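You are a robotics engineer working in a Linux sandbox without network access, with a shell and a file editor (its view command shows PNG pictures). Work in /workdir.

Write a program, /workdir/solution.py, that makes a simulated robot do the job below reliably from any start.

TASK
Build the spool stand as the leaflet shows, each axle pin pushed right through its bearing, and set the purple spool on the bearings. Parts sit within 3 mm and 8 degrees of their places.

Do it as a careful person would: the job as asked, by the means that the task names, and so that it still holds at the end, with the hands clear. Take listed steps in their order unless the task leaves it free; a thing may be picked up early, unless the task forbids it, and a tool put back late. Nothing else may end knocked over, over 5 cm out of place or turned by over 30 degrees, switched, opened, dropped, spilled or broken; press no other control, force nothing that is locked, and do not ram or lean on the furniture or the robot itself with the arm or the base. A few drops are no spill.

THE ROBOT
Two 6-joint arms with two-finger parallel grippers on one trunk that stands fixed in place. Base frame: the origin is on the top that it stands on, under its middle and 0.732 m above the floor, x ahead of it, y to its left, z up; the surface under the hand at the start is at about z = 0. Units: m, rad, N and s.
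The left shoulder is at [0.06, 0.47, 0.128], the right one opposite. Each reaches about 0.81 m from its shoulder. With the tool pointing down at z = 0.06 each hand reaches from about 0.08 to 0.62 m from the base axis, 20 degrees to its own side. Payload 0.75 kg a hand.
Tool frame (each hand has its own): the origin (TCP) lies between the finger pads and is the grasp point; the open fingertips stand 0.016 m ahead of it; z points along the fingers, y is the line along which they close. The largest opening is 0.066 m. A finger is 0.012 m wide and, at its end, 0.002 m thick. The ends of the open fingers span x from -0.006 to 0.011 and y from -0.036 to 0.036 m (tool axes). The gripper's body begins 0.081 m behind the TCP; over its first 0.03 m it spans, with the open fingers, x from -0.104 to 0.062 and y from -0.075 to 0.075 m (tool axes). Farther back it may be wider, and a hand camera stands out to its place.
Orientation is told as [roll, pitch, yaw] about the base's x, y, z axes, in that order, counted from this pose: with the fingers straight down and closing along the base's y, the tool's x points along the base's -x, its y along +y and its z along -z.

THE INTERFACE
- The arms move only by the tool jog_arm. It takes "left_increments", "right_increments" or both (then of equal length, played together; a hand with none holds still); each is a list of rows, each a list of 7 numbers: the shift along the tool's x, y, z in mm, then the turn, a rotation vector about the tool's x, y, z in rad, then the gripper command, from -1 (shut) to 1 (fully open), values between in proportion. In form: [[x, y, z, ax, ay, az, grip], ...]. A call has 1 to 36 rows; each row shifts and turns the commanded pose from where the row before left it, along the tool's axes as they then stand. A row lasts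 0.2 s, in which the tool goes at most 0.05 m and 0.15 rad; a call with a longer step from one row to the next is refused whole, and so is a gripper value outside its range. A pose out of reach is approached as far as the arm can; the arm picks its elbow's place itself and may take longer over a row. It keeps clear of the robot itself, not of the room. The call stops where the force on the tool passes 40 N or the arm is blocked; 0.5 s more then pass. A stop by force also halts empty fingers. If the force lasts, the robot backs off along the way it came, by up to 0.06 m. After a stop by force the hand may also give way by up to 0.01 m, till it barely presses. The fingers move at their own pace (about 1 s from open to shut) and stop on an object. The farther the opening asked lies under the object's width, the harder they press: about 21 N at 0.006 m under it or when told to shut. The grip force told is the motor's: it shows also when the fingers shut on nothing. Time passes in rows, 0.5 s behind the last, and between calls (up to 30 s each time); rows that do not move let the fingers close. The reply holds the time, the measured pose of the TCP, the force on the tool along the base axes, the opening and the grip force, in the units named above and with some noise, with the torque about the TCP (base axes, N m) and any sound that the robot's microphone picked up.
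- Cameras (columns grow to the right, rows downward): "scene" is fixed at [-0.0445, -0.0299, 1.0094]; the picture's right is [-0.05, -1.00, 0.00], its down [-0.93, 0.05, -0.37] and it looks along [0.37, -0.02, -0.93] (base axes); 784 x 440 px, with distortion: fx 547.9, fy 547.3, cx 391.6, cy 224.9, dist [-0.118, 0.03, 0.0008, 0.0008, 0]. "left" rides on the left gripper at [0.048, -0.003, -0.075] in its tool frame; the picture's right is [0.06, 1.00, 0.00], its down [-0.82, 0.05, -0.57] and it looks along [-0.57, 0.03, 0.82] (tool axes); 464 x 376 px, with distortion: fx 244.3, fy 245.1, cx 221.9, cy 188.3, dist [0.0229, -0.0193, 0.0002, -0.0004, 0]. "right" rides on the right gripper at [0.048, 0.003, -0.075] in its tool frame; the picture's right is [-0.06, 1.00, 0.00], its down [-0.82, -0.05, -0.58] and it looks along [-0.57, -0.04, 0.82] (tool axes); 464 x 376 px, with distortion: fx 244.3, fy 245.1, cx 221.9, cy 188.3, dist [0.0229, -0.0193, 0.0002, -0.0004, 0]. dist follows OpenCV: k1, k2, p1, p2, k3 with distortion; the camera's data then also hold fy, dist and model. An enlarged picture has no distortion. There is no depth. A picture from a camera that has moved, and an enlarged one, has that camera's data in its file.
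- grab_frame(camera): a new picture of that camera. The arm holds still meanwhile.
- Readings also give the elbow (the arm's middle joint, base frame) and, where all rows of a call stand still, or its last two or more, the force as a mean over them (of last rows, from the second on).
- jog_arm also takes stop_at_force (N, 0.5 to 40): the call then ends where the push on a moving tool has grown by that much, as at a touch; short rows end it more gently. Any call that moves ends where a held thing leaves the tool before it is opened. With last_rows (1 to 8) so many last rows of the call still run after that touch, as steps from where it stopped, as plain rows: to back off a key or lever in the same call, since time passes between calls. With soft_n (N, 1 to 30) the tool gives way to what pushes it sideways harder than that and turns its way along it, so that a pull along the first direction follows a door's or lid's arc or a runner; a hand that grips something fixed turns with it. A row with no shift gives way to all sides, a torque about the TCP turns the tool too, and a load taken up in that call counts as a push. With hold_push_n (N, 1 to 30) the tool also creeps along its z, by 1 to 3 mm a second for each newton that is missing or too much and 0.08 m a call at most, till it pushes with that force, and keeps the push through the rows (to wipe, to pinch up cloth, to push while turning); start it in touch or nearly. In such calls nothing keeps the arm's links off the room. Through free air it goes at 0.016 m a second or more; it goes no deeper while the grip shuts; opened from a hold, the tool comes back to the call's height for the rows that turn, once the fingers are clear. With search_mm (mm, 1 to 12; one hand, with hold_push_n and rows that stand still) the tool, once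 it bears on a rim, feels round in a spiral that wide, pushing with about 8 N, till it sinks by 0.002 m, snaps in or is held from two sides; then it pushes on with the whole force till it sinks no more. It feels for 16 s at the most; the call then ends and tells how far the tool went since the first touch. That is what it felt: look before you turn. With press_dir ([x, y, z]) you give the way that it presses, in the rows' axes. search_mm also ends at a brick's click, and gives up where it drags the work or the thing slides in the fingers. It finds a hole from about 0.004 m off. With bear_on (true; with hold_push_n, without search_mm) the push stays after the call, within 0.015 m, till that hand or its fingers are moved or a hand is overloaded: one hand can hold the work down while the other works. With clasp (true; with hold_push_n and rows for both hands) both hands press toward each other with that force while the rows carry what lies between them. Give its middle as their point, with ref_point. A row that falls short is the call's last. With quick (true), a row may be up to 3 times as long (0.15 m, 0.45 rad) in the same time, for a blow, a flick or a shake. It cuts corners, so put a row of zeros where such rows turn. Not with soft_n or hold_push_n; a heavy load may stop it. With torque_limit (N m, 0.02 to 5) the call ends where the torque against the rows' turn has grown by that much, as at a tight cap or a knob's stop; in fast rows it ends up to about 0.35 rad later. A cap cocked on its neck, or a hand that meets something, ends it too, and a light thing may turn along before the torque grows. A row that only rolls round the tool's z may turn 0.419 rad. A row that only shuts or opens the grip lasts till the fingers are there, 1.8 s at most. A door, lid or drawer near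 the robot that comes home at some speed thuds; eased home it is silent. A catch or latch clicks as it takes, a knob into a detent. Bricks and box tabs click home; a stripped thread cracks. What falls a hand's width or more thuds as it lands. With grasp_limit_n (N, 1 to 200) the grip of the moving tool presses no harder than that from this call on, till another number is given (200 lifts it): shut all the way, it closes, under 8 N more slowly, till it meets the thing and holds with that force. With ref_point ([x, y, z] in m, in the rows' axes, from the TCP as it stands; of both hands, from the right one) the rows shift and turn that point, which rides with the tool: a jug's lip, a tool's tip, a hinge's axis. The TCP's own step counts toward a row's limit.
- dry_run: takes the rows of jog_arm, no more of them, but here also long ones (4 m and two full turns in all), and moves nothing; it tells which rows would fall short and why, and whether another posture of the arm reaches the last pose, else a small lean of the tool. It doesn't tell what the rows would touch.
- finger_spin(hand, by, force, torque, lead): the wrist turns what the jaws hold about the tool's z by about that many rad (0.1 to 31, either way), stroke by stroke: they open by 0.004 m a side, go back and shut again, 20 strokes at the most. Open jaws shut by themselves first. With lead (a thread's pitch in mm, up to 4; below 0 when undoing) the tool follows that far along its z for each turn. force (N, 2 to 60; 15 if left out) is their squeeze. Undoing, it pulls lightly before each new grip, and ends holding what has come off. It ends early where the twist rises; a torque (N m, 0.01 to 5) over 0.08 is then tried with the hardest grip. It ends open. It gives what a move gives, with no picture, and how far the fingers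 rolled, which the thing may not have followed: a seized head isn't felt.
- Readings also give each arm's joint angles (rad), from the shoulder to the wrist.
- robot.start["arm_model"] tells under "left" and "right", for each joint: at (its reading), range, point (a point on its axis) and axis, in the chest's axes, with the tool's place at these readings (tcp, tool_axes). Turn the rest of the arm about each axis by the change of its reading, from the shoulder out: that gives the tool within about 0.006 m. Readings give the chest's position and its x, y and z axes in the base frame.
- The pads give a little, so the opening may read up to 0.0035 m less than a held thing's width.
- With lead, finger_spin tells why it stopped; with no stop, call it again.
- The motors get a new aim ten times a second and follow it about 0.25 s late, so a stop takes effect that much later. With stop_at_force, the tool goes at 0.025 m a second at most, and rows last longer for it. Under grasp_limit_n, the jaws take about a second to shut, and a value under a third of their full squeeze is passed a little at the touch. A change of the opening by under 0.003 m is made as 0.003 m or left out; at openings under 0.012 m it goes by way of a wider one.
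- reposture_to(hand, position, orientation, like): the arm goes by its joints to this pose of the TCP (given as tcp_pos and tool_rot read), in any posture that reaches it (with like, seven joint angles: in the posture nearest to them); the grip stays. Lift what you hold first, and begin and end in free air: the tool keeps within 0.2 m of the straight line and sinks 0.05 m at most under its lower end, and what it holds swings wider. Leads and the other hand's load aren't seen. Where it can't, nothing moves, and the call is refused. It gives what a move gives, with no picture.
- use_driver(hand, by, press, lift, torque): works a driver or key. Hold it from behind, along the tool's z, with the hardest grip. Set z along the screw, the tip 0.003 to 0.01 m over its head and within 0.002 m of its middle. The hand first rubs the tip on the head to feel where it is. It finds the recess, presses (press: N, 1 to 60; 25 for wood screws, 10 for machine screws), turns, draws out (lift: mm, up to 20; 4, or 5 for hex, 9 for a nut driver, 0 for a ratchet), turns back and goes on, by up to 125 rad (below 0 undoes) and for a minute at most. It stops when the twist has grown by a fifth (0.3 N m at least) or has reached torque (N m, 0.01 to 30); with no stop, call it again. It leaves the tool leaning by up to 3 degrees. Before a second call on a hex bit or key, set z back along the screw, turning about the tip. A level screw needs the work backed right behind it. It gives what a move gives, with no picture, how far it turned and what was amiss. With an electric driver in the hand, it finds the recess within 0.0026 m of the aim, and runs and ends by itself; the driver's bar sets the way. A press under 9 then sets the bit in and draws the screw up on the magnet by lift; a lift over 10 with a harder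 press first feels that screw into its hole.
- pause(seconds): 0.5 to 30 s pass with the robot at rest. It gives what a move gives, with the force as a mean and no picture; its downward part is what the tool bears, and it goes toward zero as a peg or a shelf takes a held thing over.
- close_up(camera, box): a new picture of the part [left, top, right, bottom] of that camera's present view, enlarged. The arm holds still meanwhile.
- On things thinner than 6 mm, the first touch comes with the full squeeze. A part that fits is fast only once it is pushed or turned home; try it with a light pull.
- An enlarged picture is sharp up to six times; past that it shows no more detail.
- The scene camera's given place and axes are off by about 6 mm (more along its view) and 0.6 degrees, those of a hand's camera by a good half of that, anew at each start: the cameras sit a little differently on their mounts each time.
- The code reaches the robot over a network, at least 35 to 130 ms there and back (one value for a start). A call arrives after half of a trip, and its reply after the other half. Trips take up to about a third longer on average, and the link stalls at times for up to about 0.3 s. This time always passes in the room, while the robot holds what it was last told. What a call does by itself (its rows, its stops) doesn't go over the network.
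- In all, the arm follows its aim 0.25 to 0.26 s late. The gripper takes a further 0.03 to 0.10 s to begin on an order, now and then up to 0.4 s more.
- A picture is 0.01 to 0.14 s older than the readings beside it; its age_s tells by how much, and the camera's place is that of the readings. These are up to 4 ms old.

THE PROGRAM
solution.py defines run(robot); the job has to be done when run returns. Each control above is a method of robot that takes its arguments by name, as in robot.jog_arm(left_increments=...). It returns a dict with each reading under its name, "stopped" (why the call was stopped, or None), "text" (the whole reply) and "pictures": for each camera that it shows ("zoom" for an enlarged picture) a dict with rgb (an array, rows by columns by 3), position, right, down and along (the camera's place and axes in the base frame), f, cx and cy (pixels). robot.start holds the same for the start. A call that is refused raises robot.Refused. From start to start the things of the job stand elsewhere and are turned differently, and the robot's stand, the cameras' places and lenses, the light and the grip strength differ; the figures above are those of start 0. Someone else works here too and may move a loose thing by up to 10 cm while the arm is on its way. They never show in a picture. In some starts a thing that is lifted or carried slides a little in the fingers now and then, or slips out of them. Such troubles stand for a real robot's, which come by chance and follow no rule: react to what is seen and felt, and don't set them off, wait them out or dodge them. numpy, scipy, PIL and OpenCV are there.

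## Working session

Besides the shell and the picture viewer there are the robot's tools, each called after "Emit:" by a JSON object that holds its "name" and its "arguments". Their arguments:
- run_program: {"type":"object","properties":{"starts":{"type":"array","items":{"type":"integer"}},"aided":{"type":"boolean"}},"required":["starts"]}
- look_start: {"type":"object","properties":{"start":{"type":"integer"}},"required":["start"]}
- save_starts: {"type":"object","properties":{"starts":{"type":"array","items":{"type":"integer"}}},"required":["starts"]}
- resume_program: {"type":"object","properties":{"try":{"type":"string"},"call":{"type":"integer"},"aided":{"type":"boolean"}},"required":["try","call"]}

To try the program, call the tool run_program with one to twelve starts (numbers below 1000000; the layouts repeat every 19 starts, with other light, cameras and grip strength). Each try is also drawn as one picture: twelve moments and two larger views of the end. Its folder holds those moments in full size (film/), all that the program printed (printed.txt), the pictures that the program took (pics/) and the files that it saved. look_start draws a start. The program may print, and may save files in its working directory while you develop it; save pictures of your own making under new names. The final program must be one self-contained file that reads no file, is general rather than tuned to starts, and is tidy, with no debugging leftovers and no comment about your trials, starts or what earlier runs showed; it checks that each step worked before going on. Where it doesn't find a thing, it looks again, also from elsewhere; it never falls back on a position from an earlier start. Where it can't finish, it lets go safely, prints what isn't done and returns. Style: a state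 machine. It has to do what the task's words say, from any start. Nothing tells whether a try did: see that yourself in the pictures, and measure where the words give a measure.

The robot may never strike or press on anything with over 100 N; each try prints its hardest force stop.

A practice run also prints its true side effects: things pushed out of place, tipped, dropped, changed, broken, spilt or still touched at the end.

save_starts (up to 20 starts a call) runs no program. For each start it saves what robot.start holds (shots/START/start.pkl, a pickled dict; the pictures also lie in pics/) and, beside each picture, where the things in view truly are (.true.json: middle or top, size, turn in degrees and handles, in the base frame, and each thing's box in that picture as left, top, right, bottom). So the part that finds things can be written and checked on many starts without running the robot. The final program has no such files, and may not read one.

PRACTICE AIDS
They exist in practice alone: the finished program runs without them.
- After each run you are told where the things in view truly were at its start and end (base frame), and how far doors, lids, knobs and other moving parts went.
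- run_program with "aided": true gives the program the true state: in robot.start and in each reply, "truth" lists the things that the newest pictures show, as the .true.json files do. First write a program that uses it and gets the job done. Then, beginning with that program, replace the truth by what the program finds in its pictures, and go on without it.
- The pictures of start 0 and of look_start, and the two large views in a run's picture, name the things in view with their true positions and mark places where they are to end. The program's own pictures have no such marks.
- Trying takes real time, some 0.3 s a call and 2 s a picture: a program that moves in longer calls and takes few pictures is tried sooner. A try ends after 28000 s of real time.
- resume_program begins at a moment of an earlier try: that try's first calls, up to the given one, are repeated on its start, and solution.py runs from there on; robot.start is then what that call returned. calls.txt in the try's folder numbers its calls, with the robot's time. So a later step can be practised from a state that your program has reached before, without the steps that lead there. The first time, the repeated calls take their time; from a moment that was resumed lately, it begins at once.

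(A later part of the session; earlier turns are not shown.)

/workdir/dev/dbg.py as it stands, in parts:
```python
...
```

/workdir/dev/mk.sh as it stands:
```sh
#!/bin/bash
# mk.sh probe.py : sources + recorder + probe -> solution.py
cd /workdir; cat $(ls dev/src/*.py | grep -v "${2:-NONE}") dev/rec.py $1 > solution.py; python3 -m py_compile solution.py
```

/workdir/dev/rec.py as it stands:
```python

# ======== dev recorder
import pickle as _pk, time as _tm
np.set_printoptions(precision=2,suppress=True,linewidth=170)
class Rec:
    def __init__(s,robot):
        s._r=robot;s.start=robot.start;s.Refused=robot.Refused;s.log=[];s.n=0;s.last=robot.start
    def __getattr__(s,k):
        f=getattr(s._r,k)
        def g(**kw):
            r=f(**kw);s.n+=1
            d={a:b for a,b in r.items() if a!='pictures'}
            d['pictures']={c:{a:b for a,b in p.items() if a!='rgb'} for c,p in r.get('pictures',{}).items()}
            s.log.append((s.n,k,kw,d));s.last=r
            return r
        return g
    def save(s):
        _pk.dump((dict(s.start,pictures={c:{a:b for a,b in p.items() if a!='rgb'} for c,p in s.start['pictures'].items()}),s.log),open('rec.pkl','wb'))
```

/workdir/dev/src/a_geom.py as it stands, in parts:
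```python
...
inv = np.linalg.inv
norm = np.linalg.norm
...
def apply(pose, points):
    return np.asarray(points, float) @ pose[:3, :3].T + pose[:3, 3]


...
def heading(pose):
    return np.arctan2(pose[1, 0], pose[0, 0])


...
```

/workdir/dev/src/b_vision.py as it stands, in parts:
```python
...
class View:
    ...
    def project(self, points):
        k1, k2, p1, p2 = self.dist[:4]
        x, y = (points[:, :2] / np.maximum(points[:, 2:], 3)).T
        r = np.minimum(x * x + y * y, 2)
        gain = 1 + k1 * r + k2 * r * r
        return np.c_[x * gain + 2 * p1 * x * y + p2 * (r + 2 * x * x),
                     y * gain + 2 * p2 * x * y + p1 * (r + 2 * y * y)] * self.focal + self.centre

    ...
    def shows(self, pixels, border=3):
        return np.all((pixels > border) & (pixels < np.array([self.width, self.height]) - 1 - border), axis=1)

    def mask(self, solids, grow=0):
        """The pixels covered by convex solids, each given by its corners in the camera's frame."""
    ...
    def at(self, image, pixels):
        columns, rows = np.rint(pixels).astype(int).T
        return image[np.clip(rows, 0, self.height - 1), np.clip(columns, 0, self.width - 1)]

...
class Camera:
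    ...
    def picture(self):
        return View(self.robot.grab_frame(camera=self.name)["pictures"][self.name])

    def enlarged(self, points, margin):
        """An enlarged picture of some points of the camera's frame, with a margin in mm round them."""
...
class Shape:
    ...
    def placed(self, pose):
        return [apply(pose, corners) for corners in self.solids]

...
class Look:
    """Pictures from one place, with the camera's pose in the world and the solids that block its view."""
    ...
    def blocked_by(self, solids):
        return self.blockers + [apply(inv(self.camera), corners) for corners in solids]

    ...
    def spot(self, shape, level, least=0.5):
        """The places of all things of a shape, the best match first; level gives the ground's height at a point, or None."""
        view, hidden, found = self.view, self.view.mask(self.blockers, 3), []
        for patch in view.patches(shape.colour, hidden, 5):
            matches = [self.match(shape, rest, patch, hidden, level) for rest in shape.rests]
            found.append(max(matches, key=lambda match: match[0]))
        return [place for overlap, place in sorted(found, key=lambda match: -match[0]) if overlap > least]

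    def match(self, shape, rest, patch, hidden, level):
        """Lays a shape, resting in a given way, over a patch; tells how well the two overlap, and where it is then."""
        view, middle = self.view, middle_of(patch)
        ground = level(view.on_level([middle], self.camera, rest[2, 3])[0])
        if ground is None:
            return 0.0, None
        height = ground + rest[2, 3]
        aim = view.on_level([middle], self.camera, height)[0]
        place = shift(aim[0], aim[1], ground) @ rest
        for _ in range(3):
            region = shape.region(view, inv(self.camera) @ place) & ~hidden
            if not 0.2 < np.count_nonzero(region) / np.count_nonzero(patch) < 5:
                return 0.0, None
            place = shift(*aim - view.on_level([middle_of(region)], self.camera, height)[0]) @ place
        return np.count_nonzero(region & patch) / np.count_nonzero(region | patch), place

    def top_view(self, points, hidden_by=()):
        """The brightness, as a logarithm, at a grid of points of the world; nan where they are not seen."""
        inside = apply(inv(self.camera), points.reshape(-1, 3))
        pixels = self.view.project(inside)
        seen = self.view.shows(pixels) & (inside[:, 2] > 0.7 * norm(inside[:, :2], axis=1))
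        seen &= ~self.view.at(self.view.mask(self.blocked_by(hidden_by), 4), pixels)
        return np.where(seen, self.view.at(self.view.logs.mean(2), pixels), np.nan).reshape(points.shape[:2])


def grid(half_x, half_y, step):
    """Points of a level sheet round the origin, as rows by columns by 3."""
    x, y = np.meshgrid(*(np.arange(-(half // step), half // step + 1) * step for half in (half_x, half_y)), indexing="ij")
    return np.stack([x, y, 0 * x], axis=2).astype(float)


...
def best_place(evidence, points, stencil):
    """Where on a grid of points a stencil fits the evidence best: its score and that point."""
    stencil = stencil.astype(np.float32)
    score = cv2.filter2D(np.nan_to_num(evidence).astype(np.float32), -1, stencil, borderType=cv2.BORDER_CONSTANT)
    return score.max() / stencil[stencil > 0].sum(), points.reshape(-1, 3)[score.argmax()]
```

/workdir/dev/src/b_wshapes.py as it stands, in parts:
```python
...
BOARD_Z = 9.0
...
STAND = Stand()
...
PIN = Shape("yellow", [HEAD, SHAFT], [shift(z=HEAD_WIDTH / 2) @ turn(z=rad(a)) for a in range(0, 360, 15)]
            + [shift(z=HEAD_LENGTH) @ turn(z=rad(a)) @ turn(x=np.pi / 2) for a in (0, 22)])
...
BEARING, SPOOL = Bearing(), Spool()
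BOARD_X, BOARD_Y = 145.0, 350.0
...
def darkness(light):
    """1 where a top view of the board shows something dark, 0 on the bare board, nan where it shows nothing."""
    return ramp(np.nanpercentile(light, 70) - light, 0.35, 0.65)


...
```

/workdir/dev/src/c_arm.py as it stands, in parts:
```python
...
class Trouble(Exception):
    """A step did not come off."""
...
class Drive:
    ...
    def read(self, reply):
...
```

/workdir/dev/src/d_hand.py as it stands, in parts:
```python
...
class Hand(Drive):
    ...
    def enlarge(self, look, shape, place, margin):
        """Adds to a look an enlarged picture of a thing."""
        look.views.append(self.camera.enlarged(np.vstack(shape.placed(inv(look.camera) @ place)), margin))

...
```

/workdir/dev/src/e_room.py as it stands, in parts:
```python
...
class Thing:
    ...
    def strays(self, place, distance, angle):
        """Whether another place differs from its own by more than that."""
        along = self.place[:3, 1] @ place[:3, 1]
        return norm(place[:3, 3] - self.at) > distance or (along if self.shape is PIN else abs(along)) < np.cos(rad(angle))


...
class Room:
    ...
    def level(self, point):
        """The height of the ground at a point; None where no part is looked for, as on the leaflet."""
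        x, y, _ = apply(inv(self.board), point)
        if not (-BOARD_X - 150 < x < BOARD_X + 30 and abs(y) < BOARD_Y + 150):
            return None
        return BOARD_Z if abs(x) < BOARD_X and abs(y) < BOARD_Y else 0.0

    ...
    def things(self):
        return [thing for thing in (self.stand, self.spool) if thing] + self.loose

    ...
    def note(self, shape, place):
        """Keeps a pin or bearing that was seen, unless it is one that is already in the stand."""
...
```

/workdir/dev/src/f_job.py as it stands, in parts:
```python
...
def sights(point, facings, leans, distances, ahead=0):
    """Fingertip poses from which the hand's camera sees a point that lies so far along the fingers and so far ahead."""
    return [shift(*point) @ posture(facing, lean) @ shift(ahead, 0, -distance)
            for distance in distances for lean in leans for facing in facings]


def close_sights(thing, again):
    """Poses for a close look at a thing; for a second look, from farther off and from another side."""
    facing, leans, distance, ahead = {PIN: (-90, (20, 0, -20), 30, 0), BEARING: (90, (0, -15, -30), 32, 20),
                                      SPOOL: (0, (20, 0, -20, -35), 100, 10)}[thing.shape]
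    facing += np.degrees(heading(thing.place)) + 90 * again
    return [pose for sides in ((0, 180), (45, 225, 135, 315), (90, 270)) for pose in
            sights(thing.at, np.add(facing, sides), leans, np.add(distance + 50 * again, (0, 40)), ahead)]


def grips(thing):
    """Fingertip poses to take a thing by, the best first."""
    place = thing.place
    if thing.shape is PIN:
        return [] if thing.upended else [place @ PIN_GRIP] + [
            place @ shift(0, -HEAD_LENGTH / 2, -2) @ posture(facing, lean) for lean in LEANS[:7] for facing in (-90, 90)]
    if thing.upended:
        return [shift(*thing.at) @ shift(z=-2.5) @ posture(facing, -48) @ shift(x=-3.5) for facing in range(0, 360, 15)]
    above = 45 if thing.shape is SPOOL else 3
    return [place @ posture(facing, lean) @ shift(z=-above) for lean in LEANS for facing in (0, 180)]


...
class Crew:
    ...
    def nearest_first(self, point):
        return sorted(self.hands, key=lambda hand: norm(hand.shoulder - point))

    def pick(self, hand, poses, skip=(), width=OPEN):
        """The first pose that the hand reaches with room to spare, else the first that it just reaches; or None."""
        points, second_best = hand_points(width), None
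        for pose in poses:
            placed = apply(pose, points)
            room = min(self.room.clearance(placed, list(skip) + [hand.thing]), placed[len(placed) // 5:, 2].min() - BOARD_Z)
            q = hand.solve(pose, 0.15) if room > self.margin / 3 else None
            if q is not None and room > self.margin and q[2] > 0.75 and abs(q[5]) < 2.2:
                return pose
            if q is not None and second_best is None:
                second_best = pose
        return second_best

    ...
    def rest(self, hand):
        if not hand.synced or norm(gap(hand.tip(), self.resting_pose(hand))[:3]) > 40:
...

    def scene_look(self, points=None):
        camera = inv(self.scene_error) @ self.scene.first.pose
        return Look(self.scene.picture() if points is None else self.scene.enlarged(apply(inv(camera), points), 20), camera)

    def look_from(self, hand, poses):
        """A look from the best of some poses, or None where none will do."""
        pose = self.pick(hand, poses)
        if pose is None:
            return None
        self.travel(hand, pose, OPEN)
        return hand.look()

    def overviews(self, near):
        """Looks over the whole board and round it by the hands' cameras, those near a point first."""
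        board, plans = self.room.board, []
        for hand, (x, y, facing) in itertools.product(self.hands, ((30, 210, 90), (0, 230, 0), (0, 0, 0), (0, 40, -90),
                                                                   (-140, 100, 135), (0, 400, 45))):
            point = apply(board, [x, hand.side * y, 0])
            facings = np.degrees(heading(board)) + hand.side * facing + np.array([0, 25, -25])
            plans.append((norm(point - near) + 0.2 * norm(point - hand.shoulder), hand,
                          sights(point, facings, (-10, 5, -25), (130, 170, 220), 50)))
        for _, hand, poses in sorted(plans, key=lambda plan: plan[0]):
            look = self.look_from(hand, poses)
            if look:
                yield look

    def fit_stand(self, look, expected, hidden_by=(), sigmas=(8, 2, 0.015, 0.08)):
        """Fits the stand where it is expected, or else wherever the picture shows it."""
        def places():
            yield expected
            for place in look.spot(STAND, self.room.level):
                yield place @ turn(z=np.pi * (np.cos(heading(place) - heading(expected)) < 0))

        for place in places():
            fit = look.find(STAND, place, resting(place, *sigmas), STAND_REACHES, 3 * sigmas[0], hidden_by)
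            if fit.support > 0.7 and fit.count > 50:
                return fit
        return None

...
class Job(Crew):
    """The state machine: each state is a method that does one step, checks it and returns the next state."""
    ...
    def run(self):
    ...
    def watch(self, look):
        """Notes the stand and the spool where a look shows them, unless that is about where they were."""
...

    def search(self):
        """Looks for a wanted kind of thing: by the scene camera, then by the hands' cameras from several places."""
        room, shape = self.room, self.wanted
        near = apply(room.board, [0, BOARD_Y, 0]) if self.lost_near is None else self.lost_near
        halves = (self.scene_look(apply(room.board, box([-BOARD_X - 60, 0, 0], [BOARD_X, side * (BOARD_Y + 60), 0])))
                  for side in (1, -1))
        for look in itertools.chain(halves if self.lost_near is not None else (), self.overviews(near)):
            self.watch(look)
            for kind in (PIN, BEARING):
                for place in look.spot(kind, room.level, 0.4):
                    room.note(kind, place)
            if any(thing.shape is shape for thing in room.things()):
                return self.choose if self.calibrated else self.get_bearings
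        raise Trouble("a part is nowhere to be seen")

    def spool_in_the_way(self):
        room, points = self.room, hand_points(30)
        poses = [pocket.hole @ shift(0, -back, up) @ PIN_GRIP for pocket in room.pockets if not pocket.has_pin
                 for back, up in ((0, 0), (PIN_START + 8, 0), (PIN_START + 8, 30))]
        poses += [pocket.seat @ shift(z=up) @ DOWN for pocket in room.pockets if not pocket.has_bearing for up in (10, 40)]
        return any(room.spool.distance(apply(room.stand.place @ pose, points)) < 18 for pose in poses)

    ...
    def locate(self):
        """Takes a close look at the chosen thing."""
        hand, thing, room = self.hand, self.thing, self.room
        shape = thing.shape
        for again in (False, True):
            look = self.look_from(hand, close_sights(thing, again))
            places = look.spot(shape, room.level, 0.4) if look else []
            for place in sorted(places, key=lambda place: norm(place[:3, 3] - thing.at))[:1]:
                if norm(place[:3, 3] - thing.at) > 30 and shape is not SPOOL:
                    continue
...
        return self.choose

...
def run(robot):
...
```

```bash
                    continue
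                if shape is not SPOOL:
                    hand.enlarge(look, shape, place, 6)
                fit = look.find(shape, place, resting(place, 4, 1, 0.01, 0.15), [6, 4, 3, 2, 1, 1] if shape is SPOOL else [3, 2, 1.5, 1, 0.7])
                if fit.support > 0.55:
                    strayed = again or thing.strays(fit.place, 15, 25)
                    thing.place = fit.place if abs(fit.place[2, 1]) > 0.7 else levelled(fit.place)
                    return self.choose if strayed else self.grasp
        self.forget(thing)
        return self.choose

    def forget(self, thing):
        self.lost_near = thing.at
        self.room.loose = [other for other in self.room.loose if other is not thing]
        if thing is self.room.spool:
            self.room.spool = None

    def grasp(self):
        """Takes the chosen thing and lifts it."""
        hand, thing = self.hand, self.thing
        width, opening, height = {PIN: (HEAD_WIDTH, 32, 22), SPOOL: (SPOOL_WIDTH, OPEN, 42),
                                  BEARING: (2 * BEARING_RADIUS, 38, 20) if thing.upended else (BEARING_WIDTH, 24, 22)}[thing.shape]
        grip = self.pick(hand, grips(thing)[:1 if self.goal == self.insert_pin else None], [thing], opening)
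        if grip is None:
            return self.choose
        self.travel(hand, shift(z=height) @ grip, opening)
        hand.go(grip, step=8)
        if not hand.settle(grip, [2, 1.5, 2] if thing.shape is SPOOL else [1, 1, 0.9]) and gap(hand.tip(), grip)[2] < -3:
            raise Trouble("the fingers did not get down to the part")
        hand.grip(0)
        if not -2.5 < hand.width - width < 1.5:
            self.forget(thing)
            raise Trouble(f"the fingers closed to {hand.width:.1f} mm, not to the part's {width:.0f} mm")
        x, _, z = (inv(hand.tip()) @ grip)[:3, 3]
        hand.take(thing, shift(x, 0, z) @ inv(grip) @ thing.place)
        self.room.loose = [other for other in self.room.loose if other is not thing]
        hand.go(shift(z=22) @ grip, step=8, free=False)
        return self.goal

    def let_go(self, hand, opening, rise):
        hand.take(None, None)
        hand.grip(opening)
        hand.go(shift(z=rise) @ hand.tip(), step=12)

    def put_down(self, hand, pose, opening, rise):
        """Sets the held thing down on the board, with the fingertips at that pose."""
        thing, held = hand.thing, hand.held
        self.travel(hand, shift(z=16) @ pose)
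        hand.settle(shift(z=16) @ pose, [1.5, 1.5, 2])
        hand.go(shift(z=-1) @ pose, step=4, free=False)
        thing.place = pose @ held
        self.let_go(hand, opening, rise)

    def park_spool(self):
        hand, spool = self.hand, self.thing
        self.see_held_spool(hand, hand.look())
        self.put_down(hand, self.need(hand, settings(self.destination, hand.held), width=SPOOL_WIDTH), OPEN, 45)
        spool.place = self.destination
        return self.choose

    def see_held_spool(self, hand, look):
        fit = look.find(SPOOL, hand.tip() @ hand.held, [6, 0.7, 6, 0.02, 0.01, 0.02], [8, 5, 3, 2, 1])
        if fit.support > 0.6:
            hand.held = inv(hand.tip()) @ fit.place

    def seat_bearing(self):
        """Lowers the held bearing into its pocket and lets it drop."""
        hand, pocket, room = self.hand, self.pocket, self.room
        stand = room.stand.place
        poses = [stand @ over_walls(pose, hand.width) for pose in settings(pocket.seat, hand.held)]
        release = inv(stand) @ self.need(hand, poses, [room.stand], hand.width + 12)
        depth = RAIL_TOP + BEARING_RADIUS - (release @ hand.held)[2, 3]
        hover = shift(z=depth + 2) @ release
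        self.travel(hand, stand @ shift(z=5) @ hover)
        seen = self.see_stand(hand, hand.look(), hand.load_solids())
        if Thing(STAND, stand).strays(seen, 12, 8):
            return self.seat_bearing
        hand.go(seen @ hover)
        hand.settle(seen @ hover, [1.2, 0.5, 1], apply(inv(release), (release @ hand.held)[:3, 3] - [0, 0, 10]), seen[:3, :3])
        hand.go(seen @ release, step=4, free=False)
        if gap(hand.tip(), seen @ release)[2] < -3:
            raise Trouble("the bearing did not go into the slot")
        self.let_go(hand, hand.width + 13, 25)
        return self.check_bearing

    def check_bearing(self):
        hand, pocket = self.hand, self.pocket
        look = hand.look()
        stand = self.see_stand(hand, look)
        hand.enlarge(look, BEARING, stand @ pocket.seat, 14)
        pocket.has_bearing = shows_seated_bearing(look, stand, pocket.seat)
        if not pocket.has_bearing:
            self.lost_near = (stand @ pocket.seat)[:3, 3]
            raise Trouble("the bearing is not in its pocket")
        return self.choose

    def relay_pin(self):
        """Lays the held pin down where the hand that is to fit it can take it."""
        hand, pin, fitter = self.hand, self.thing, self.fitter()
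        for point in self.destination[:40]:
            places = [shift(*point) @ rest for rest in PIN.rests[:24:2]]
            places = [place for place in places if self.pick(hand, [place @ inv(hand.held)], width=32) is not None]
            grip = self.pick(fitter, [place @ PIN_GRIP for place in places], width=32)
            if grip is not None:
                self.put_down(hand, grip @ inv(PIN_GRIP) @ inv(hand.held), 30, 25)
                self.room.loose.append(pin)
                return self.choose
        raise Trouble("no free place to pass the pin on")

    def see_pin_and_stand(self, hand):
        """Measures the held pin and the stand in one look; returns the pose of the pin's hole."""
        look = hand.look()
        hand.enlarge(look, PIN, hand.tip() @ hand.held, 8)
        fit = look.find(PIN, hand.tip() @ hand.held, [1, 3, 2, 0.08, 0.03, 0.02], [3, 2, 1, 1])
        if fit.support < 0.6:
            raise Trouble("the pin is not in the fingers as it was taken")
        hand.held = inv(hand.tip_in_camera) @ fit.pose
        return self.see_stand(hand, look, hand.load_solids()) @ self.pocket.hole

    def insert_pin(self):
        """Lines the held pin up with its hole and pushes it in."""
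        hand, room = self.hand, self.room
        hole = room.stand.place @ self.pocket.hole
        self.travel(hand, self.need(hand, [hole @ shift(0, -PIN_START - 8, 2) @ inv(hand.held)], [room.stand], 24))
        seen = self.see_pin_and_stand(hand)
        if Thing(STAND, hole).strays(seen, 12, 8):
            return self.insert_pin
        for _ in range(4):
            start = seen @ shift(y=-PIN_START) @ inv(hand.held)
            hand.go(start, step=6)
            hand.settle(start, [0.5, 1.2, 0.5], apply(hand.held, [0, SHAFT_LENGTH, 0]), seen[:3, :3])
            seen = self.see_pin_and_stand(hand)
            if norm(apply(inv(seen) @ hand.tip() @ hand.held, [0, SHAFT_LENGTH, 0])[::2]) < 1.0:
                break
        held = hand.held
        hand.take(None, None)
        hand.go(seen @ shift(y=2.5) @ inv(held), step=2, free=False)
        hand.grip(26)
        hand.go(seen @ shift(0, -8, 20) @ PIN_GRIP, step=8)
        return self.check_pin

    def check_pin(self):
        hand, pocket = self.hand, self.pocket
        look = hand.look()
        hole = self.see_stand(hand, look, PIN.placed(self.room.stand.place @ pocket.hole)[:1]) @ pocket.hole
        hand.enlarge(look, PIN, hole @ shift(y=-4), 10)
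        fit = look.find(PIN_HEAD, hole, [1, 8, 1, 0.03, 0.2, 0.03], [3, 2, 1, 1], 18)
        off = (inv(hole) @ fit.place)[:3, 3]
        pocket.has_pin = fit.support > 0.6 and norm(off[::2]) < 3 and off[1] > -1.2
        if not pocket.has_pin:
            raise Trouble("the pin is not home")
        return self.choose

    def set_spool(self):
        """Sets the held spool on the bearings."""
        hand, room = self.hand, self.room
        stand = room.stand.place
        release = inv(stand) @ self.need(hand, settings(stand @ shift(z=SPOOL_Z), hand.held), width=SPOOL_WIDTH)
        aside = np.sign(apply(inv(stand), hand.shoulder)[1]) * 105
        self.travel(hand, self.need(hand, [stand @ shift(x, aside, 12) @ release for x in (-30, 0)], width=SPOOL_WIDTH))
        look = hand.look()
        held = hand.held
        self.see_held_spool(hand, look)
        seen = self.see_stand(hand, look, hand.load_solids())
        if Thing(STAND, stand).strays(seen, 30, 10):
            return self.set_spool
        release = room.stand.place @ release @ held @ inv(hand.held)
        self.travel(hand, shift(z=13) @ release)
        hand.settle(shift(z=13) @ release, [1.5, 0.8, 1.5], apply(inv(release), (release @ hand.held)[:3, 3] - [0, 0, 65]),
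                    seen[:3, :3])
        hand.go(shift(z=-2) @ release, step=3, free=False)
        if gap(hand.tip(), release)[2] < -3.5:
            raise Trouble("the spool did not get down to the bearings")
        room.spool.place = room.stand.place @ shift(z=SPOOL_Z)
        self.let_go(hand, OPEN, 45)
        return self.check_spool

    def check_spool(self):
        hand, room = self.hand, self.room
        look = self.look_from(hand, close_sights(room.spool, False))
        if look is None:
            raise Trouble("no way to look at the spool")
        seat = room.stand.place @ shift(z=SPOOL_Z)
        fit = look.find(SPOOL, seat, resting(seat, 5, 5, 0.04, 0.1), [8, 5, 3, 2, 1, 1], 15)
        stand = self.fit_stand(look, room.stand.place, SPOOL.placed(fit.place), (2, 2, 0.015, 0.03))
        off = to_twist(inv(stand.place @ shift(z=SPOOL_Z) if stand else seat) @ fit.place)
        self.spool_seated = fit.support > 0.6 and np.abs(off[:3]).max() < 3 and norm(off[3::2]) < rad(5)
        if not self.spool_seated:
            raise Trouble("the spool does not sit on the bearings")
        return self.choose

    def recover(self):
        """After a trouble: up and away, with what is still held; else a fresh look at everything."""
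        for hand in self.hands:
            if hand.thing and hand.width < 3:
                hand.thing.place = hand.tip() @ hand.held
                self.forget(hand.thing)
                hand.take(None, None)
            if not hand.thing and hand.opening == 0:
                hand.grip(min(hand.width + 14, OPEN))
            if hand is self.hand:
                hand.go(shift(z=25) @ hand.tip(), step=10, free=False)
        if self.hand and self.hand.thing:
            self.watch(self.scene_look())
            return self.goal
        return self.survey

    def finish(self):
        """Takes the hands away and tells what is not done."""
        for hand in self.hands:
            try:
                self.rest(hand)
            except (Trouble, self.refusal) as trouble:
                print(f"The {hand.name} hand stays where it is: {trouble}")
        pockets = self.room.pockets
        missing = [f"{count} {name}" for name, count in (("bearing(s)", sum(not pocket.has_bearing for pocket in pockets)),
                                                         ("pin(s)", sum(not pocket.has_pin for pocket in pockets)),
                                                         ("spool", int(not self.spool_seated))) if count]
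        print("Not done: " + ", ".join(missing) + " not in place." if missing else "The stand is built and the spool is on it.")


def run(robot):
    Job(robot).run()
E
cat >> dev/src/b_wshapes.py <<'E'


def shows_seated_bearing(look, stand, seat):
    """Whether there is steel where a seated bearing's top would be, and the teal stand all round it."""
    view, pose = look.views[-1], inv(look.camera) @ stand
    body = BEARING.solids[0]
    grow = int(1.5 * view.focal[0] / (pose @ seat)[2, 3]) + 1
    free = ~view.mask(look.blockers, grow)
    top = view.mask([apply(pose @ seat, body[body[:, 2] > 7])], -grow // 2) & free
    around = view.mask(STAND.placed(pose), -grow) & free & view.mask([apply(pose @ seat, body)], 6 * grow)
    around &= ~view.mask([apply(pose @ seat, body)], 2 * grow)
    teal = view.colour("teal")
    shares = teal[top].sum() / max(top.sum(), 1), teal[around].sum() / max(around.sum(), 1)
    look.shares = shares
    return top.any() and shares[0] < 0.4 and shares[1] > 0.85
E
cat > dev/dbg.py <<'E'

# ======== dev tracing
import functools as _ft, traceback as _tb, os as _os
_LOG=open('trace.txt','w');_R=[None]
def tw(T): return (to_twist(T)*[1,1,1,57.3,57.3,57.3]).round(1)
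def log(*a): print(_R[0].n,*a,file=_LOG,flush=True)
_NM={id(STAND):'stand',id(PIN):'pin',id(PIN_HEAD):'head',id(BEARING):'bearing',id(SPOOL):'spool'}
def _wrap(cls,name,after):
    f=getattr(cls,name)
    @_ft.wraps(f)
    def g(self,*a,**k):
        r=f(self,*a,**k);after(self,r,*a,**k);return r
    setattr(cls,name,g)
_FITS=[]
def _find(s,r,shape,place,*a,**k):
    log('   find',_NM.get(id(shape),'?'),round(float(r.support),2),r.count,'at',tw(r.place),'moved',tw(inv(place)@r.place))
    _FITS.append((_R[0].n,_NM.get(id(shape),'?'),r.pose,s.camera,s.blockers))
_wrap(Look,'find',_find)
_wrap(Look,'spot',lambda s,r,shape,*a,**k: log('   spot',_NM[id(shape)],[(*p[:3,3].round().astype(int).tolist(),'up' if abs(p[2,1])>.7 else round(np.degrees(heading(p)))) for p in r]) if shape not in(STAND,SPOOL) or not r else None)
_wrap(Drive,'settle',lambda s,r,t,*a,**k: log('   settle',r,(gap(s.tip(),t)*[1,1,1,57,57,57]).round(1),'q',s.q))
_wrap(Drive,'grip',lambda s,r,o: log('   grip',round(o),'->',round(s.width,1)))
_wrap(Drive,'go',lambda s,r,t,*a,**k: log('   go',(gap(s.tip(),t)*[1,1,1,57,57,57]).round(1),'w',round(s.width,1),s.force) if not k.get('free',True) else None)
_wrap(Hand,'find_fingers',lambda s,r,v: log('   fingers',r,tw(inv(FINGERTIP)@s.mount@s.tip_in_camera)))
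_wrap(Crew,'calibrate',lambda s,r,h: log('  calibrated',h.name,(h.state[:6]*1e3).round(),tw(h.stand)))
_wrap(Crew,'find_cradle',lambda s,r,h: log('  cradle',tw(inv(s.room.stand.place)@r)))
_wrap(Job,'see_pin_and_stand',lambda s,r,h: log('  pin in hand',tw(PIN_GRIP@h.held),'tip at hole',apply(inv(r)@h.tip()@h.held,[0,SHAFT_LENGTH,0]).round(1),tw(inv(r)@h.tip()@h.held)[3:]))
def _trace(name):
    f=globals()[name]
    def g(*a,**k):
        r=f(*a,**k);log('  ',name,r[0] if isinstance(r,tuple) else r,np.round(getattr(a[0],'shares',0),2));return r
    globals()[name]=g
for _n in('shows_seated_bearing','find_chocks','find_board'): _trace(_n)
def _state(name):
    f=getattr(Job,name)
    @_ft.wraps(f)
    def g(self):
        log(name.upper(),self.hand and self.hand.name,'t',_R[0].last.get('t',''))
        try: return f(self)
        except Exception as e: log('  !!',repr(e));raise
    setattr(Job,name,g)
for _n in 'survey get_bearings search choose prepare locate grasp park_spool seat_bearing check_bearing relay_pin insert_pin push_pin_home check_pin set_spool check_spool recover topple_pin inspect finish'.split():
    if hasattr(Job,_n): _state(_n)
def run(robot):
    robot=_R[0]=Rec(robot)
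    try: main(robot)
    except Exception: log(_tb.format_exc());print(_tb.format_exc()[-900:])
    finally: robot.save();_pk.dump(_FITS,open('fits.pkl','wb'));print('calls',robot.n)
def main(robot): Job(robot).run()
E
dev/mk.sh dev/dbg.py; wc -l solution.py; python3 -m pyflakes solution.py 2>&1 | head
```

```text
1648 solution.py
python3.13: No module named pyflakes
```

```bash
cd /workdir; python3 - <<'E'
p='dev/src/f_job.py';s=open(p).read()
s=s.replace("placed[len(placed) // 5:, 2].min() - BOARD_Z)","placed[points[:, 2] < -80, 2].min() - BOARD_Z)")
open(p,'w').write(s)
E
dev/mk.sh dev/dbg.py; wc -l dev/src/*
```

```text
   97 dev/src/a_geom.py
  330 dev/src/b_vision.py
  177 dev/src/b_wshapes.py
  215 dev/src/c_arm.py
   84 dev/src/d_hand.py
   84 dev/src/e_room.py
  595 dev/src/f_job.py
 1582 total
```

Emit:
{"name": "run_program", "arguments": {"starts": [5], "aided": true}}

```text
start 5: the program ran to its end; ended at 1375 s after 503 calls; force stops 0; side effects: none; picture: runs/013_start5/film.png
truly, at the start (base frame, m): ball bearing middle [0.384, 0.265, 0.02], turned 0.0 degrees; axle pin middle [0.271, 0.265, 0.017], turned -90.0 degrees; ball bearing middle [0.384, 0.217, 0.02], turned 0.0 degrees; axle pin middle [0.271, 0.213, 0.017], turned -90.0 degrees; ball bearing middle [0.384, 0.169, 0.02], turned 0.0 degrees; axle pin middle [0.271, 0.161, 0.017], turned -90.0 degrees; ball bearing middle [0.384, 0.121, 0.02], turned 0.0 degrees; axle pin middle [0.271, 0.109, 0.017], turned -90.0 degrees; small filament spool middle [0.348, -0.339, 0.079], turned 66.0 degrees; stand base middle [0.315, -0.025, 0.022], turned -90.0 degrees; stand kit board middle [0.325, -0.025, 0.009], turned -90.0 degrees; spool stand leaflet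 middle [0.595, 0.07, 0.133], turned -89.0 degrees
truly, at the end (base frame, m): ball bearing middle [0.384, 0.265, 0.02], turned 0.0 degrees; axle pin middle [0.271, 0.265, 0.017], turned -90.0 degrees; ball bearing middle [0.384, 0.217, 0.02], turned 0.0 degrees; axle pin middle [0.271, 0.213, 0.017], turned -90.0 degrees; ball bearing middle [0.384, 0.169, 0.02], turned 0.0 degrees; axle pin middle [0.271, 0.161, 0.017], turned -90.0 degrees; ball bearing middle [0.384, 0.121, 0.02], turned 0.0 degrees; axle pin middle [0.271, 0.109, 0.017], turned -90.0 degrees; small filament spool middle [0.348, -0.339, 0.079], turned 66.0 degrees
Trouble in search: a part is nowhere to be seen
Trouble in search: a part is nowhere to be seen
Trouble in search: a part is nowhere to be seen
Trouble in search: a part is nowhere to be seen
Trouble in search: a part is nowhere to be seen
Trouble in search: a part is nowhere to be seen
Trouble in search: a part is nowhere to be seen
Trouble in search: a part is nowhere to be seen
Trouble in search: a part is nowhere to be seen
Trouble in search: a part is nowhere to be seen
Trouble in search: a part is nowhere to be seen
Trouble in search: a part is nowhere to be seen
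Trouble in search: a part is nowhere to be seen
Trouble in search: a part is nowhere to be seen
Trouble in search: a part is nowhere to be seen
Not done: 4 bearing(s), 4 pin(s), 1 spool not in place.
calls 503
```

```bash
cd /workdir; head -70 runs/013_start5/trace.txt | cut -c1-220; python3 dev/ld.py 13 5 4 420 $(seq 0 19)
```

```text
0 SURVEY None t 0.0
5    find_board 0.63922554 0
5    find stand 1.0 49 at [319.1 -18.7   9.   -0.   -0.    0.2] moved [-0.4 -0.5  0.  -0.  -0.   0.2]
5    find spool 0.98 41 at [ 353.3 -335.6   79.     0.1   -0.   -23.6] moved [-0.2  0.1 -0.   0.1  0.  -3.6]
5 GET_BEARINGS None t 
7    find stand 0.95 534 at [317.1 -28.2   0.9  -0.6   0.1  -0. ] moved [-2.  -9.5 -8.1 -0.6  0.1 -0.2]
8    find stand 0.91 1413 at [317.1 -28.3   1.   -0.5  -0.5  -0.1] moved [ 0.1 -0.1  0.1  0.1 -0.6 -0. ]
10    find stand 0.99 551 at [318.4 -24.3  10.5  -0.2  -0.4  -0.5] moved [ 4.9  1.6  1.5 -0.2 -0.4 -0.3]
11    find stand 1.0 1364 at [318.6 -24.2  10.6  -0.1  -0.5  -0.5] moved [ 0.2  0.1  0.1  0.1 -0.  -0. ]
13    find stand 0.96 569 at [312.9 -21.1   8.6   0.5   0.3  -0.5] moved [-2.   0.1 -0.4  0.5  0.3  0.2]
14    find stand 0.93 1343 at [312.9 -21.6   8.5   0.3   0.3  -0.6] moved [-0.  -0.5 -0.  -0.2 -0.1 -0. ]
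14    fingers True [-3.7 -0.8  4.5 -0.  -0.5 -0.4]
14   calibrated right [ 0. -0. -5.  8.  7. -1.] [315.5 -24.    9.    0.    0.   -0.4]
17    find stand 0.99 593 at [314.8 -23.1  -1.5  -0.4  -1.2  -3.7] moved [ -4.3  -4.5 -10.5  -0.4  -1.2  -3.9]
18    find stand 0.97 1466 at [314.9 -23.2  -0.9  -0.   -1.4  -3.7] moved [ 0.  -0.1  0.5  0.3 -0.2  0. ]
20    find stand 0.97 560 at [321.5 -19.7  11.2  -0.3   0.1  -0.8] moved [ 7.5  0.1  2.2 -0.3  0.1  0.1]
21    find stand 0.97 1389 at [321.5 -19.5  11.3  -0.    0.2  -0.8] moved [ 0.   0.2  0.2  0.3  0.1 -0. ]
23    find stand 0.97 581 at [313.7 -27.8   8.1  -0.6   0.4   0.7] moved [-2.6 -1.7 -0.9 -0.6  0.4 -0.2]
24    find stand 0.97 1429 at [313.7 -27.7   8.2  -0.4   0.3   0.7] moved [ 0.   0.1  0.1  0.2 -0.  -0. ]
24    fingers True [-4.5  1.   7.3  0.1 -0.6  0.4]
24   calibrated left [ 1. -1. -4. -9.  6. 69.] [317.1 -23.7   9.    0.    0.    0.2]
24 CHOOSE None t 
25    find stand 0.92 45 at [316.4 -23.8   9.    0.   -0.    0.1] moved [-1.1 -0.8  0.   0.  -0.   0.1]
25    find spool 1.0 40 at [ 350.5 -341.1   79.    -0.     0.   -23.8] moved [-0.6 -0.1  0.  -0.   0.  -3.8]
25 SEARCH None t 
27    spot stand []
27    spot spool []
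27    spot pin [(281, 265, 23, 'up')]
27    spot bearing []
29    find stand 1.0 17 at [351.4 -21.5   9.1   0.   -0.    0.5] moved [ -0.2  -6.9   0.1   0.   -0.  -14.5]
29    spot spool []
29    spot pin [(273, 163, 16, -90), (273, 111, 16, -90), (272, 215, 16, -90), (272, 267, 16, -90)]
29    spot bearing []
31    spot stand []
31    spot spool []
31    spot pin [(272, 110, 16, -90), (272, 162, 17, -90), (272, 214, 16, -90)]
31    spot bearing []
34    spot stand []
34    spot spool []
34    spot pin [(274, 110, 16, -90), (273, 162, 16, -90)]
34    spot bearing []
36    find stand 0.82 74 at [318.6 -21.4   8.5   0.   -0.   -0.1] moved [-0.2  0.1 -0.5  0.  -0.  -0.1]
36    spot spool []
36    spot pin [(273, 111, 16, -90)]
36    spot bearing []
39    find stand 0.96 123 at [315.1 -24.5   9.3  -0.1  -0.1  -0.5] moved [-0.7 -0.3  0.3 -0.1 -0.1 -0.5]
39    spot spool []
39    spot pin [(272, 111, 16, -90), (272, 163, 16, -90)]
39    spot bearing []
42    find stand 0.97 119 at [316.8 -23.4   9.   -0.   -0.1   0.2] moved [-0.4 -0.3 -0.  -0.  -0.1  0.2]
42    spot spool []
42    spot pin [(272, 111, 16, -90), (271, 164, 16, -90)]
42    spot bearing []
45    find stand 0.66 65 at [316.7 -26.3   8.4  -0.1   0.   -0.1] moved [-0.8 -0.4 -0.6 -0.1  0.  -0.1]
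45    spot spool []
45    spot pin [(274, 155, 16, -90), (274, 104, 16, -105), (275, 214, 23, 'up')]
45    spot bearing []
47    spot stand []
47    spot spool []
47    spot pin []
47    spot bearing []
50    spot stand []
50    spot spool []
50    spot pin []
50    spot bearing []
52    find stand 0.93 25 at [332.3 -24.4   9.   -0.    0.   -0.5] moved [-0.1  2.2  0.  -0.   0.  -0.5]
52    spot spool []
52    spot pin []
52    spot bearing []
54    spot stand []
```

View /tmp/a.png

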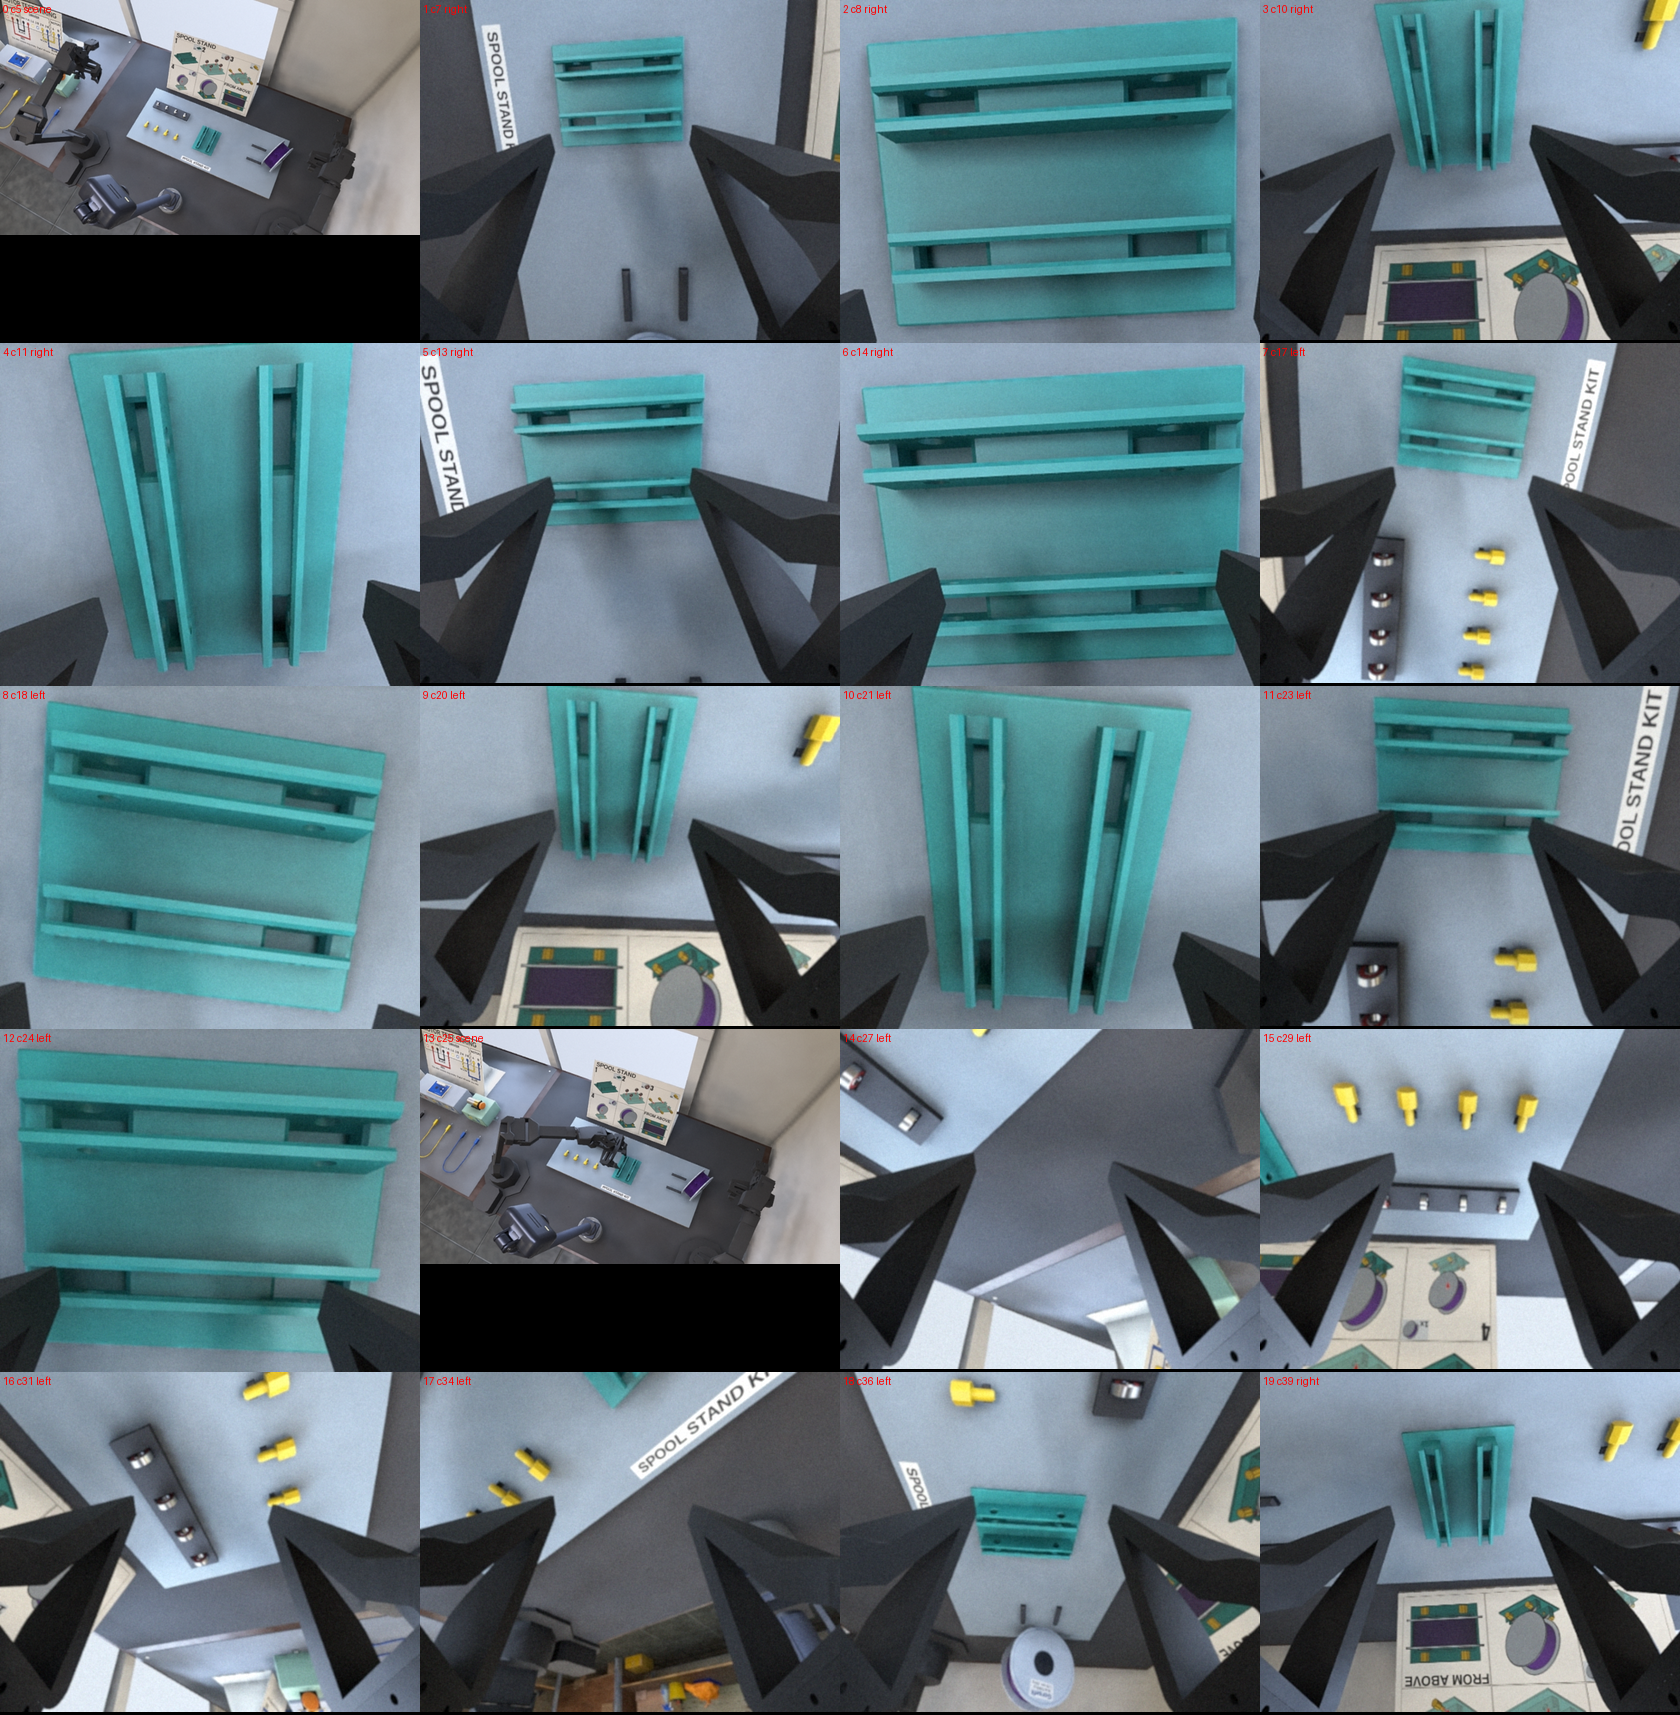

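```bash
cd /workdir; python3 - <<'E'
p='dev/src/b_vision.py';s=open(p).read()
s=s.replace('''        return np.count_nonzero(region & patch) / np.count_nonzero(region | patch), place
''','''        in_sight = view.shows(view.project(apply(inv(self.camera), place[None, :3, 3])))[0]
        return in_sight * np.count_nonzero(region & patch) / np.count_nonzero(region | patch), place

    def sees(self, points, hidden_by=(), border=3):
        """Which of some points of the world the first picture shows, and their pixels."""
        points = apply(inv(self.camera), points)
        pixels = self.view.project(points)
        seen = self.view.shows(pixels, border) & (points[:, 2] > 0.7 * norm(points[:, :2], axis=1))
        return seen & ~self.view.at(self.view.mask(self.blocked_by(hidden_by), 4), pixels), pixels

    def tiles(self, camera, points):
        """Enlarged looks that between them show those of the points that are in sight, the first points first."""
        points = points[self.sees(points)[0]]
        while len(points):
            tile = Look(camera.enlarged(apply(inv(self.camera), points[:1]), 80), self.camera, self.blockers)
            yield tile
            points = points[1:][~tile.sees(points[1:], border=15)[0]]
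''')
a=s.index('        inside = apply(inv(self.camera), points.reshape(-1, 3))');b=s.index('        return np.where(seen, self.view.at')
s=s[:a]+'        seen, pixels = self.sees(points.reshape(-1, 3), hidden_by)\n'+s[b:]
open(p,'w').write(s)

p='dev/src/f_job.py';s=open(p).read()
a=s.index('    def scene_look(');b=s.index('    def look_from(')
s=s[:a]+'''    def scene_look(self):
        return Look(self.scene.picture(), inv(self.scene_error) @ self.scene.first.pose)

'''+s[b:]
a=s.index('    def overviews(');b=s.index('    def fit_stand(')
s=s[:a]+'''    def overviews(self, near):
        """Looks and their cameras: at a point from two sides, by the scene camera, then at all parts of the board."""
        board = self.room.board
        parts = sorted(apply(board, grid(0, 280, 140)[0]), key=lambda point: norm(point - near))
        for point in [near, None] + parts:
            if point is None:
                for hand in self.hands:
                    self.rest(hand)
                yield self.scene_look(), self.scene
                continue
            hand = self.nearest_first(point)[0]
            for facing in (90, 0):
                facings = np.degrees(heading(board)) + hand.side * (facing + np.array([0, 180, -25, 25]))
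                look = self.look_from(hand, sights(point, facings, (-10, 5, -25), (100, 150, 200), 50))
                if look:
                    yield look, hand.camera

    def find_rack(self):
        """The middle of the largest dark patch on the board, which is where the bearings are kept."""
        room, points = self.room, apply(self.room.board, grid(BOARD_X - 8, BOARD_Y - 8, 4))
        for hand in self.hands:
            self.rest(hand)
        hidden_by = [solid for thing in room.things() for solid in thing.shape.placed(thing.place)]
        return best_place(darkness(self.scene_look().top_view(points, hidden_by)), points, np.ones((9, 41)))[1]

'''+s[b:]
a=s.index('    def search(self)');b=s.index('    def spool_in_the_way(')
s=s[:a]+'''    def search(self):
        """Looks for the wanted kind of thing from one place after another, first where it is likeliest."""
        room, shape = self.room, self.wanted
        near, self.lost_near = self.find_rack() if self.lost_near is None else self.lost_near, None
        points = apply(room.board, grid(BOARD_X + 100, BOARD_Y + 100, 25).reshape(-1, 3))
        points = np.array(sorted((point for point in points if room.level(point) is not None), key=lambda point: norm(point - near)))
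        for look, camera in self.overviews(near):
            close = points if camera is self.scene else points[norm(points - look.camera[:3, 3], axis=1) < 380]
            for part in itertools.chain([look], look.tiles(camera, close) if shape in (PIN, BEARING) else ()):
                if shape in (STAND, SPOOL):
                    self.watch(part)
                for kind in (PIN, BEARING):
                    for place in part.spot(kind, room.level, 0.4):
                        room.note(kind, place)
                if any(thing.shape is shape for thing in room.things()):
                    return self.choose if self.calibrated else self.get_bearings
        raise Trouble("a part is nowhere to be seen")

'''+s[b:]
a=s.index('def close_sights(');b=s.index('def grips(')
s=s[:a]+'''def close_sights(thing, aside=0):
    """Poses for a close look at a thing; with aside, from that many degrees farther round it and from farther off."""
    facing, leans, distance, ahead = {PIN: (-90, (20, 0, -20), 30, 0), BEARING: (90, (-10, 0, -25), 32, 20),
                                      SPOOL: (0, (20, 0, -20, -35), 100, 10)}[thing.shape]
    facing += np.degrees(heading(thing.place)) + aside
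    return [pose for sides in ((0, 180), (45, 225, 135, 315), (90, 270)) for pose in
            sights(thing.at, np.add(facing, sides), leans, np.add(distance + 30 * bool(aside), (0, 40)), ahead)]


'''+s[b:]
s=s.replace("for again in (False, True):\n            look = self.look_from(hand, close_sights(thing, again))","for aside in (0, 135, 60):\n            look = self.look_from(hand, close_sights(thing, aside))")
s=s.replace('''            places = look.spot(shape, room.level, 0.4) if look else []
            for place in sorted(places, key=lambda place: norm(place[:3, 3] - thing.at))[:1]:
                if norm(place[:3, 3] - thing.at) > 30 and shape is not SPOOL:
                    continue
                if shape is not SPOOL:
                    hand.enlarge(look, shape, place, 6)
''','''            if look and shape is not SPOOL:
                look.view = look.views[0] = hand.camera.enlarged(apply(inv(look.camera), [thing.at]), 24)
            places = look.spot(shape, room.level, 0.4) if look else []
            for place in sorted(places, key=lambda place: norm(place[:3, 3] - thing.at))[:1]:
''')
s=s.replace("strayed = again or thing.strays(fit.place, 15, 25)","strayed = thing.strays(fit.place, 15, 25)")
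s=s.replace("close_sights(room.spool, False)","close_sights(room.spool)")
open(p,'w').write(s)
s=open('dev/dbg.py').read()
s=s.replace("def main(robot): Job(robot).run()","def main(robot):\n    Job.MOST_TROUBLES=2;Job(robot).run()")
s=s.replace("def _trace(name):","_wrap(Crew,'find_rack',lambda s,r: log('  rack',r))\ndef _trace(name):")
open('dev/dbg.py','w').write(s)
E
dev/mk.sh dev/dbg.py
```

```text
(no output)
```

Emit:
{"name": "run_program", "arguments": {"starts": [5], "aided": true}}

```text
start 5: the program ran to its end; ended at 396 s after 285 calls; force stops 0; side effects: none; picture: runs/014_start5/film.png
truly, at the start (base frame, m): ball bearing middle [0.384, 0.265, 0.02], turned 0.0 degrees; axle pin middle [0.271, 0.265, 0.017], turned -90.0 degrees; ball bearing middle [0.384, 0.217, 0.02], turned 0.0 degrees; axle pin middle [0.271, 0.213, 0.017], turned -90.0 degrees; ball bearing middle [0.384, 0.169, 0.02], turned 0.0 degrees; axle pin middle [0.271, 0.161, 0.017], turned -90.0 degrees; ball bearing middle [0.384, 0.121, 0.02], turned 0.0 degrees; axle pin middle [0.271, 0.109, 0.017], turned -90.0 degrees; small filament spool middle [0.348, -0.339, 0.079], turned 66.0 degrees; stand base middle [0.315, -0.025, 0.022], turned -90.0 degrees; stand kit board middle [0.325, -0.025, 0.009], turned -90.0 degrees; spool stand leaflet middle [0.595, 0.07, 0.133], turned -89.0 degrees
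truly, at the end (base frame, m): ball bearing middle [0.259, -0.075, 0.026], turned -16.0 degrees; axle pin middle [0.271, 0.265, 0.017], turned -90.0 degrees; ball bearing middle [0.273, -0.03, 0.026], turned -16.0 degrees; axle pin middle [0.271, 0.213, 0.017], turned -90.0 degrees; ball bearing middle [0.342, -0.051, 0.027], turned -10.0 degrees; axle pin middle [0.355, -0.006, 0.024], turned 171.0 degrees; ball bearing middle [0.329, -0.097, 0.026], turned -16.0 degrees; axle pin middle [0.346, -0.038, 0.026], turned 167.0 degrees; small filament spool middle [0.345, -0.258, 0.079], turned 90.0 degrees
Trouble in check_pin: the pin is not home
Trouble in insert_pin: the left hand cannot reach [348. -37.  24.]
Trouble in prepare: the chocks for the spool are not to be seen
Not done: 4 pin(s), 1 spool not in place.
calls 285
```

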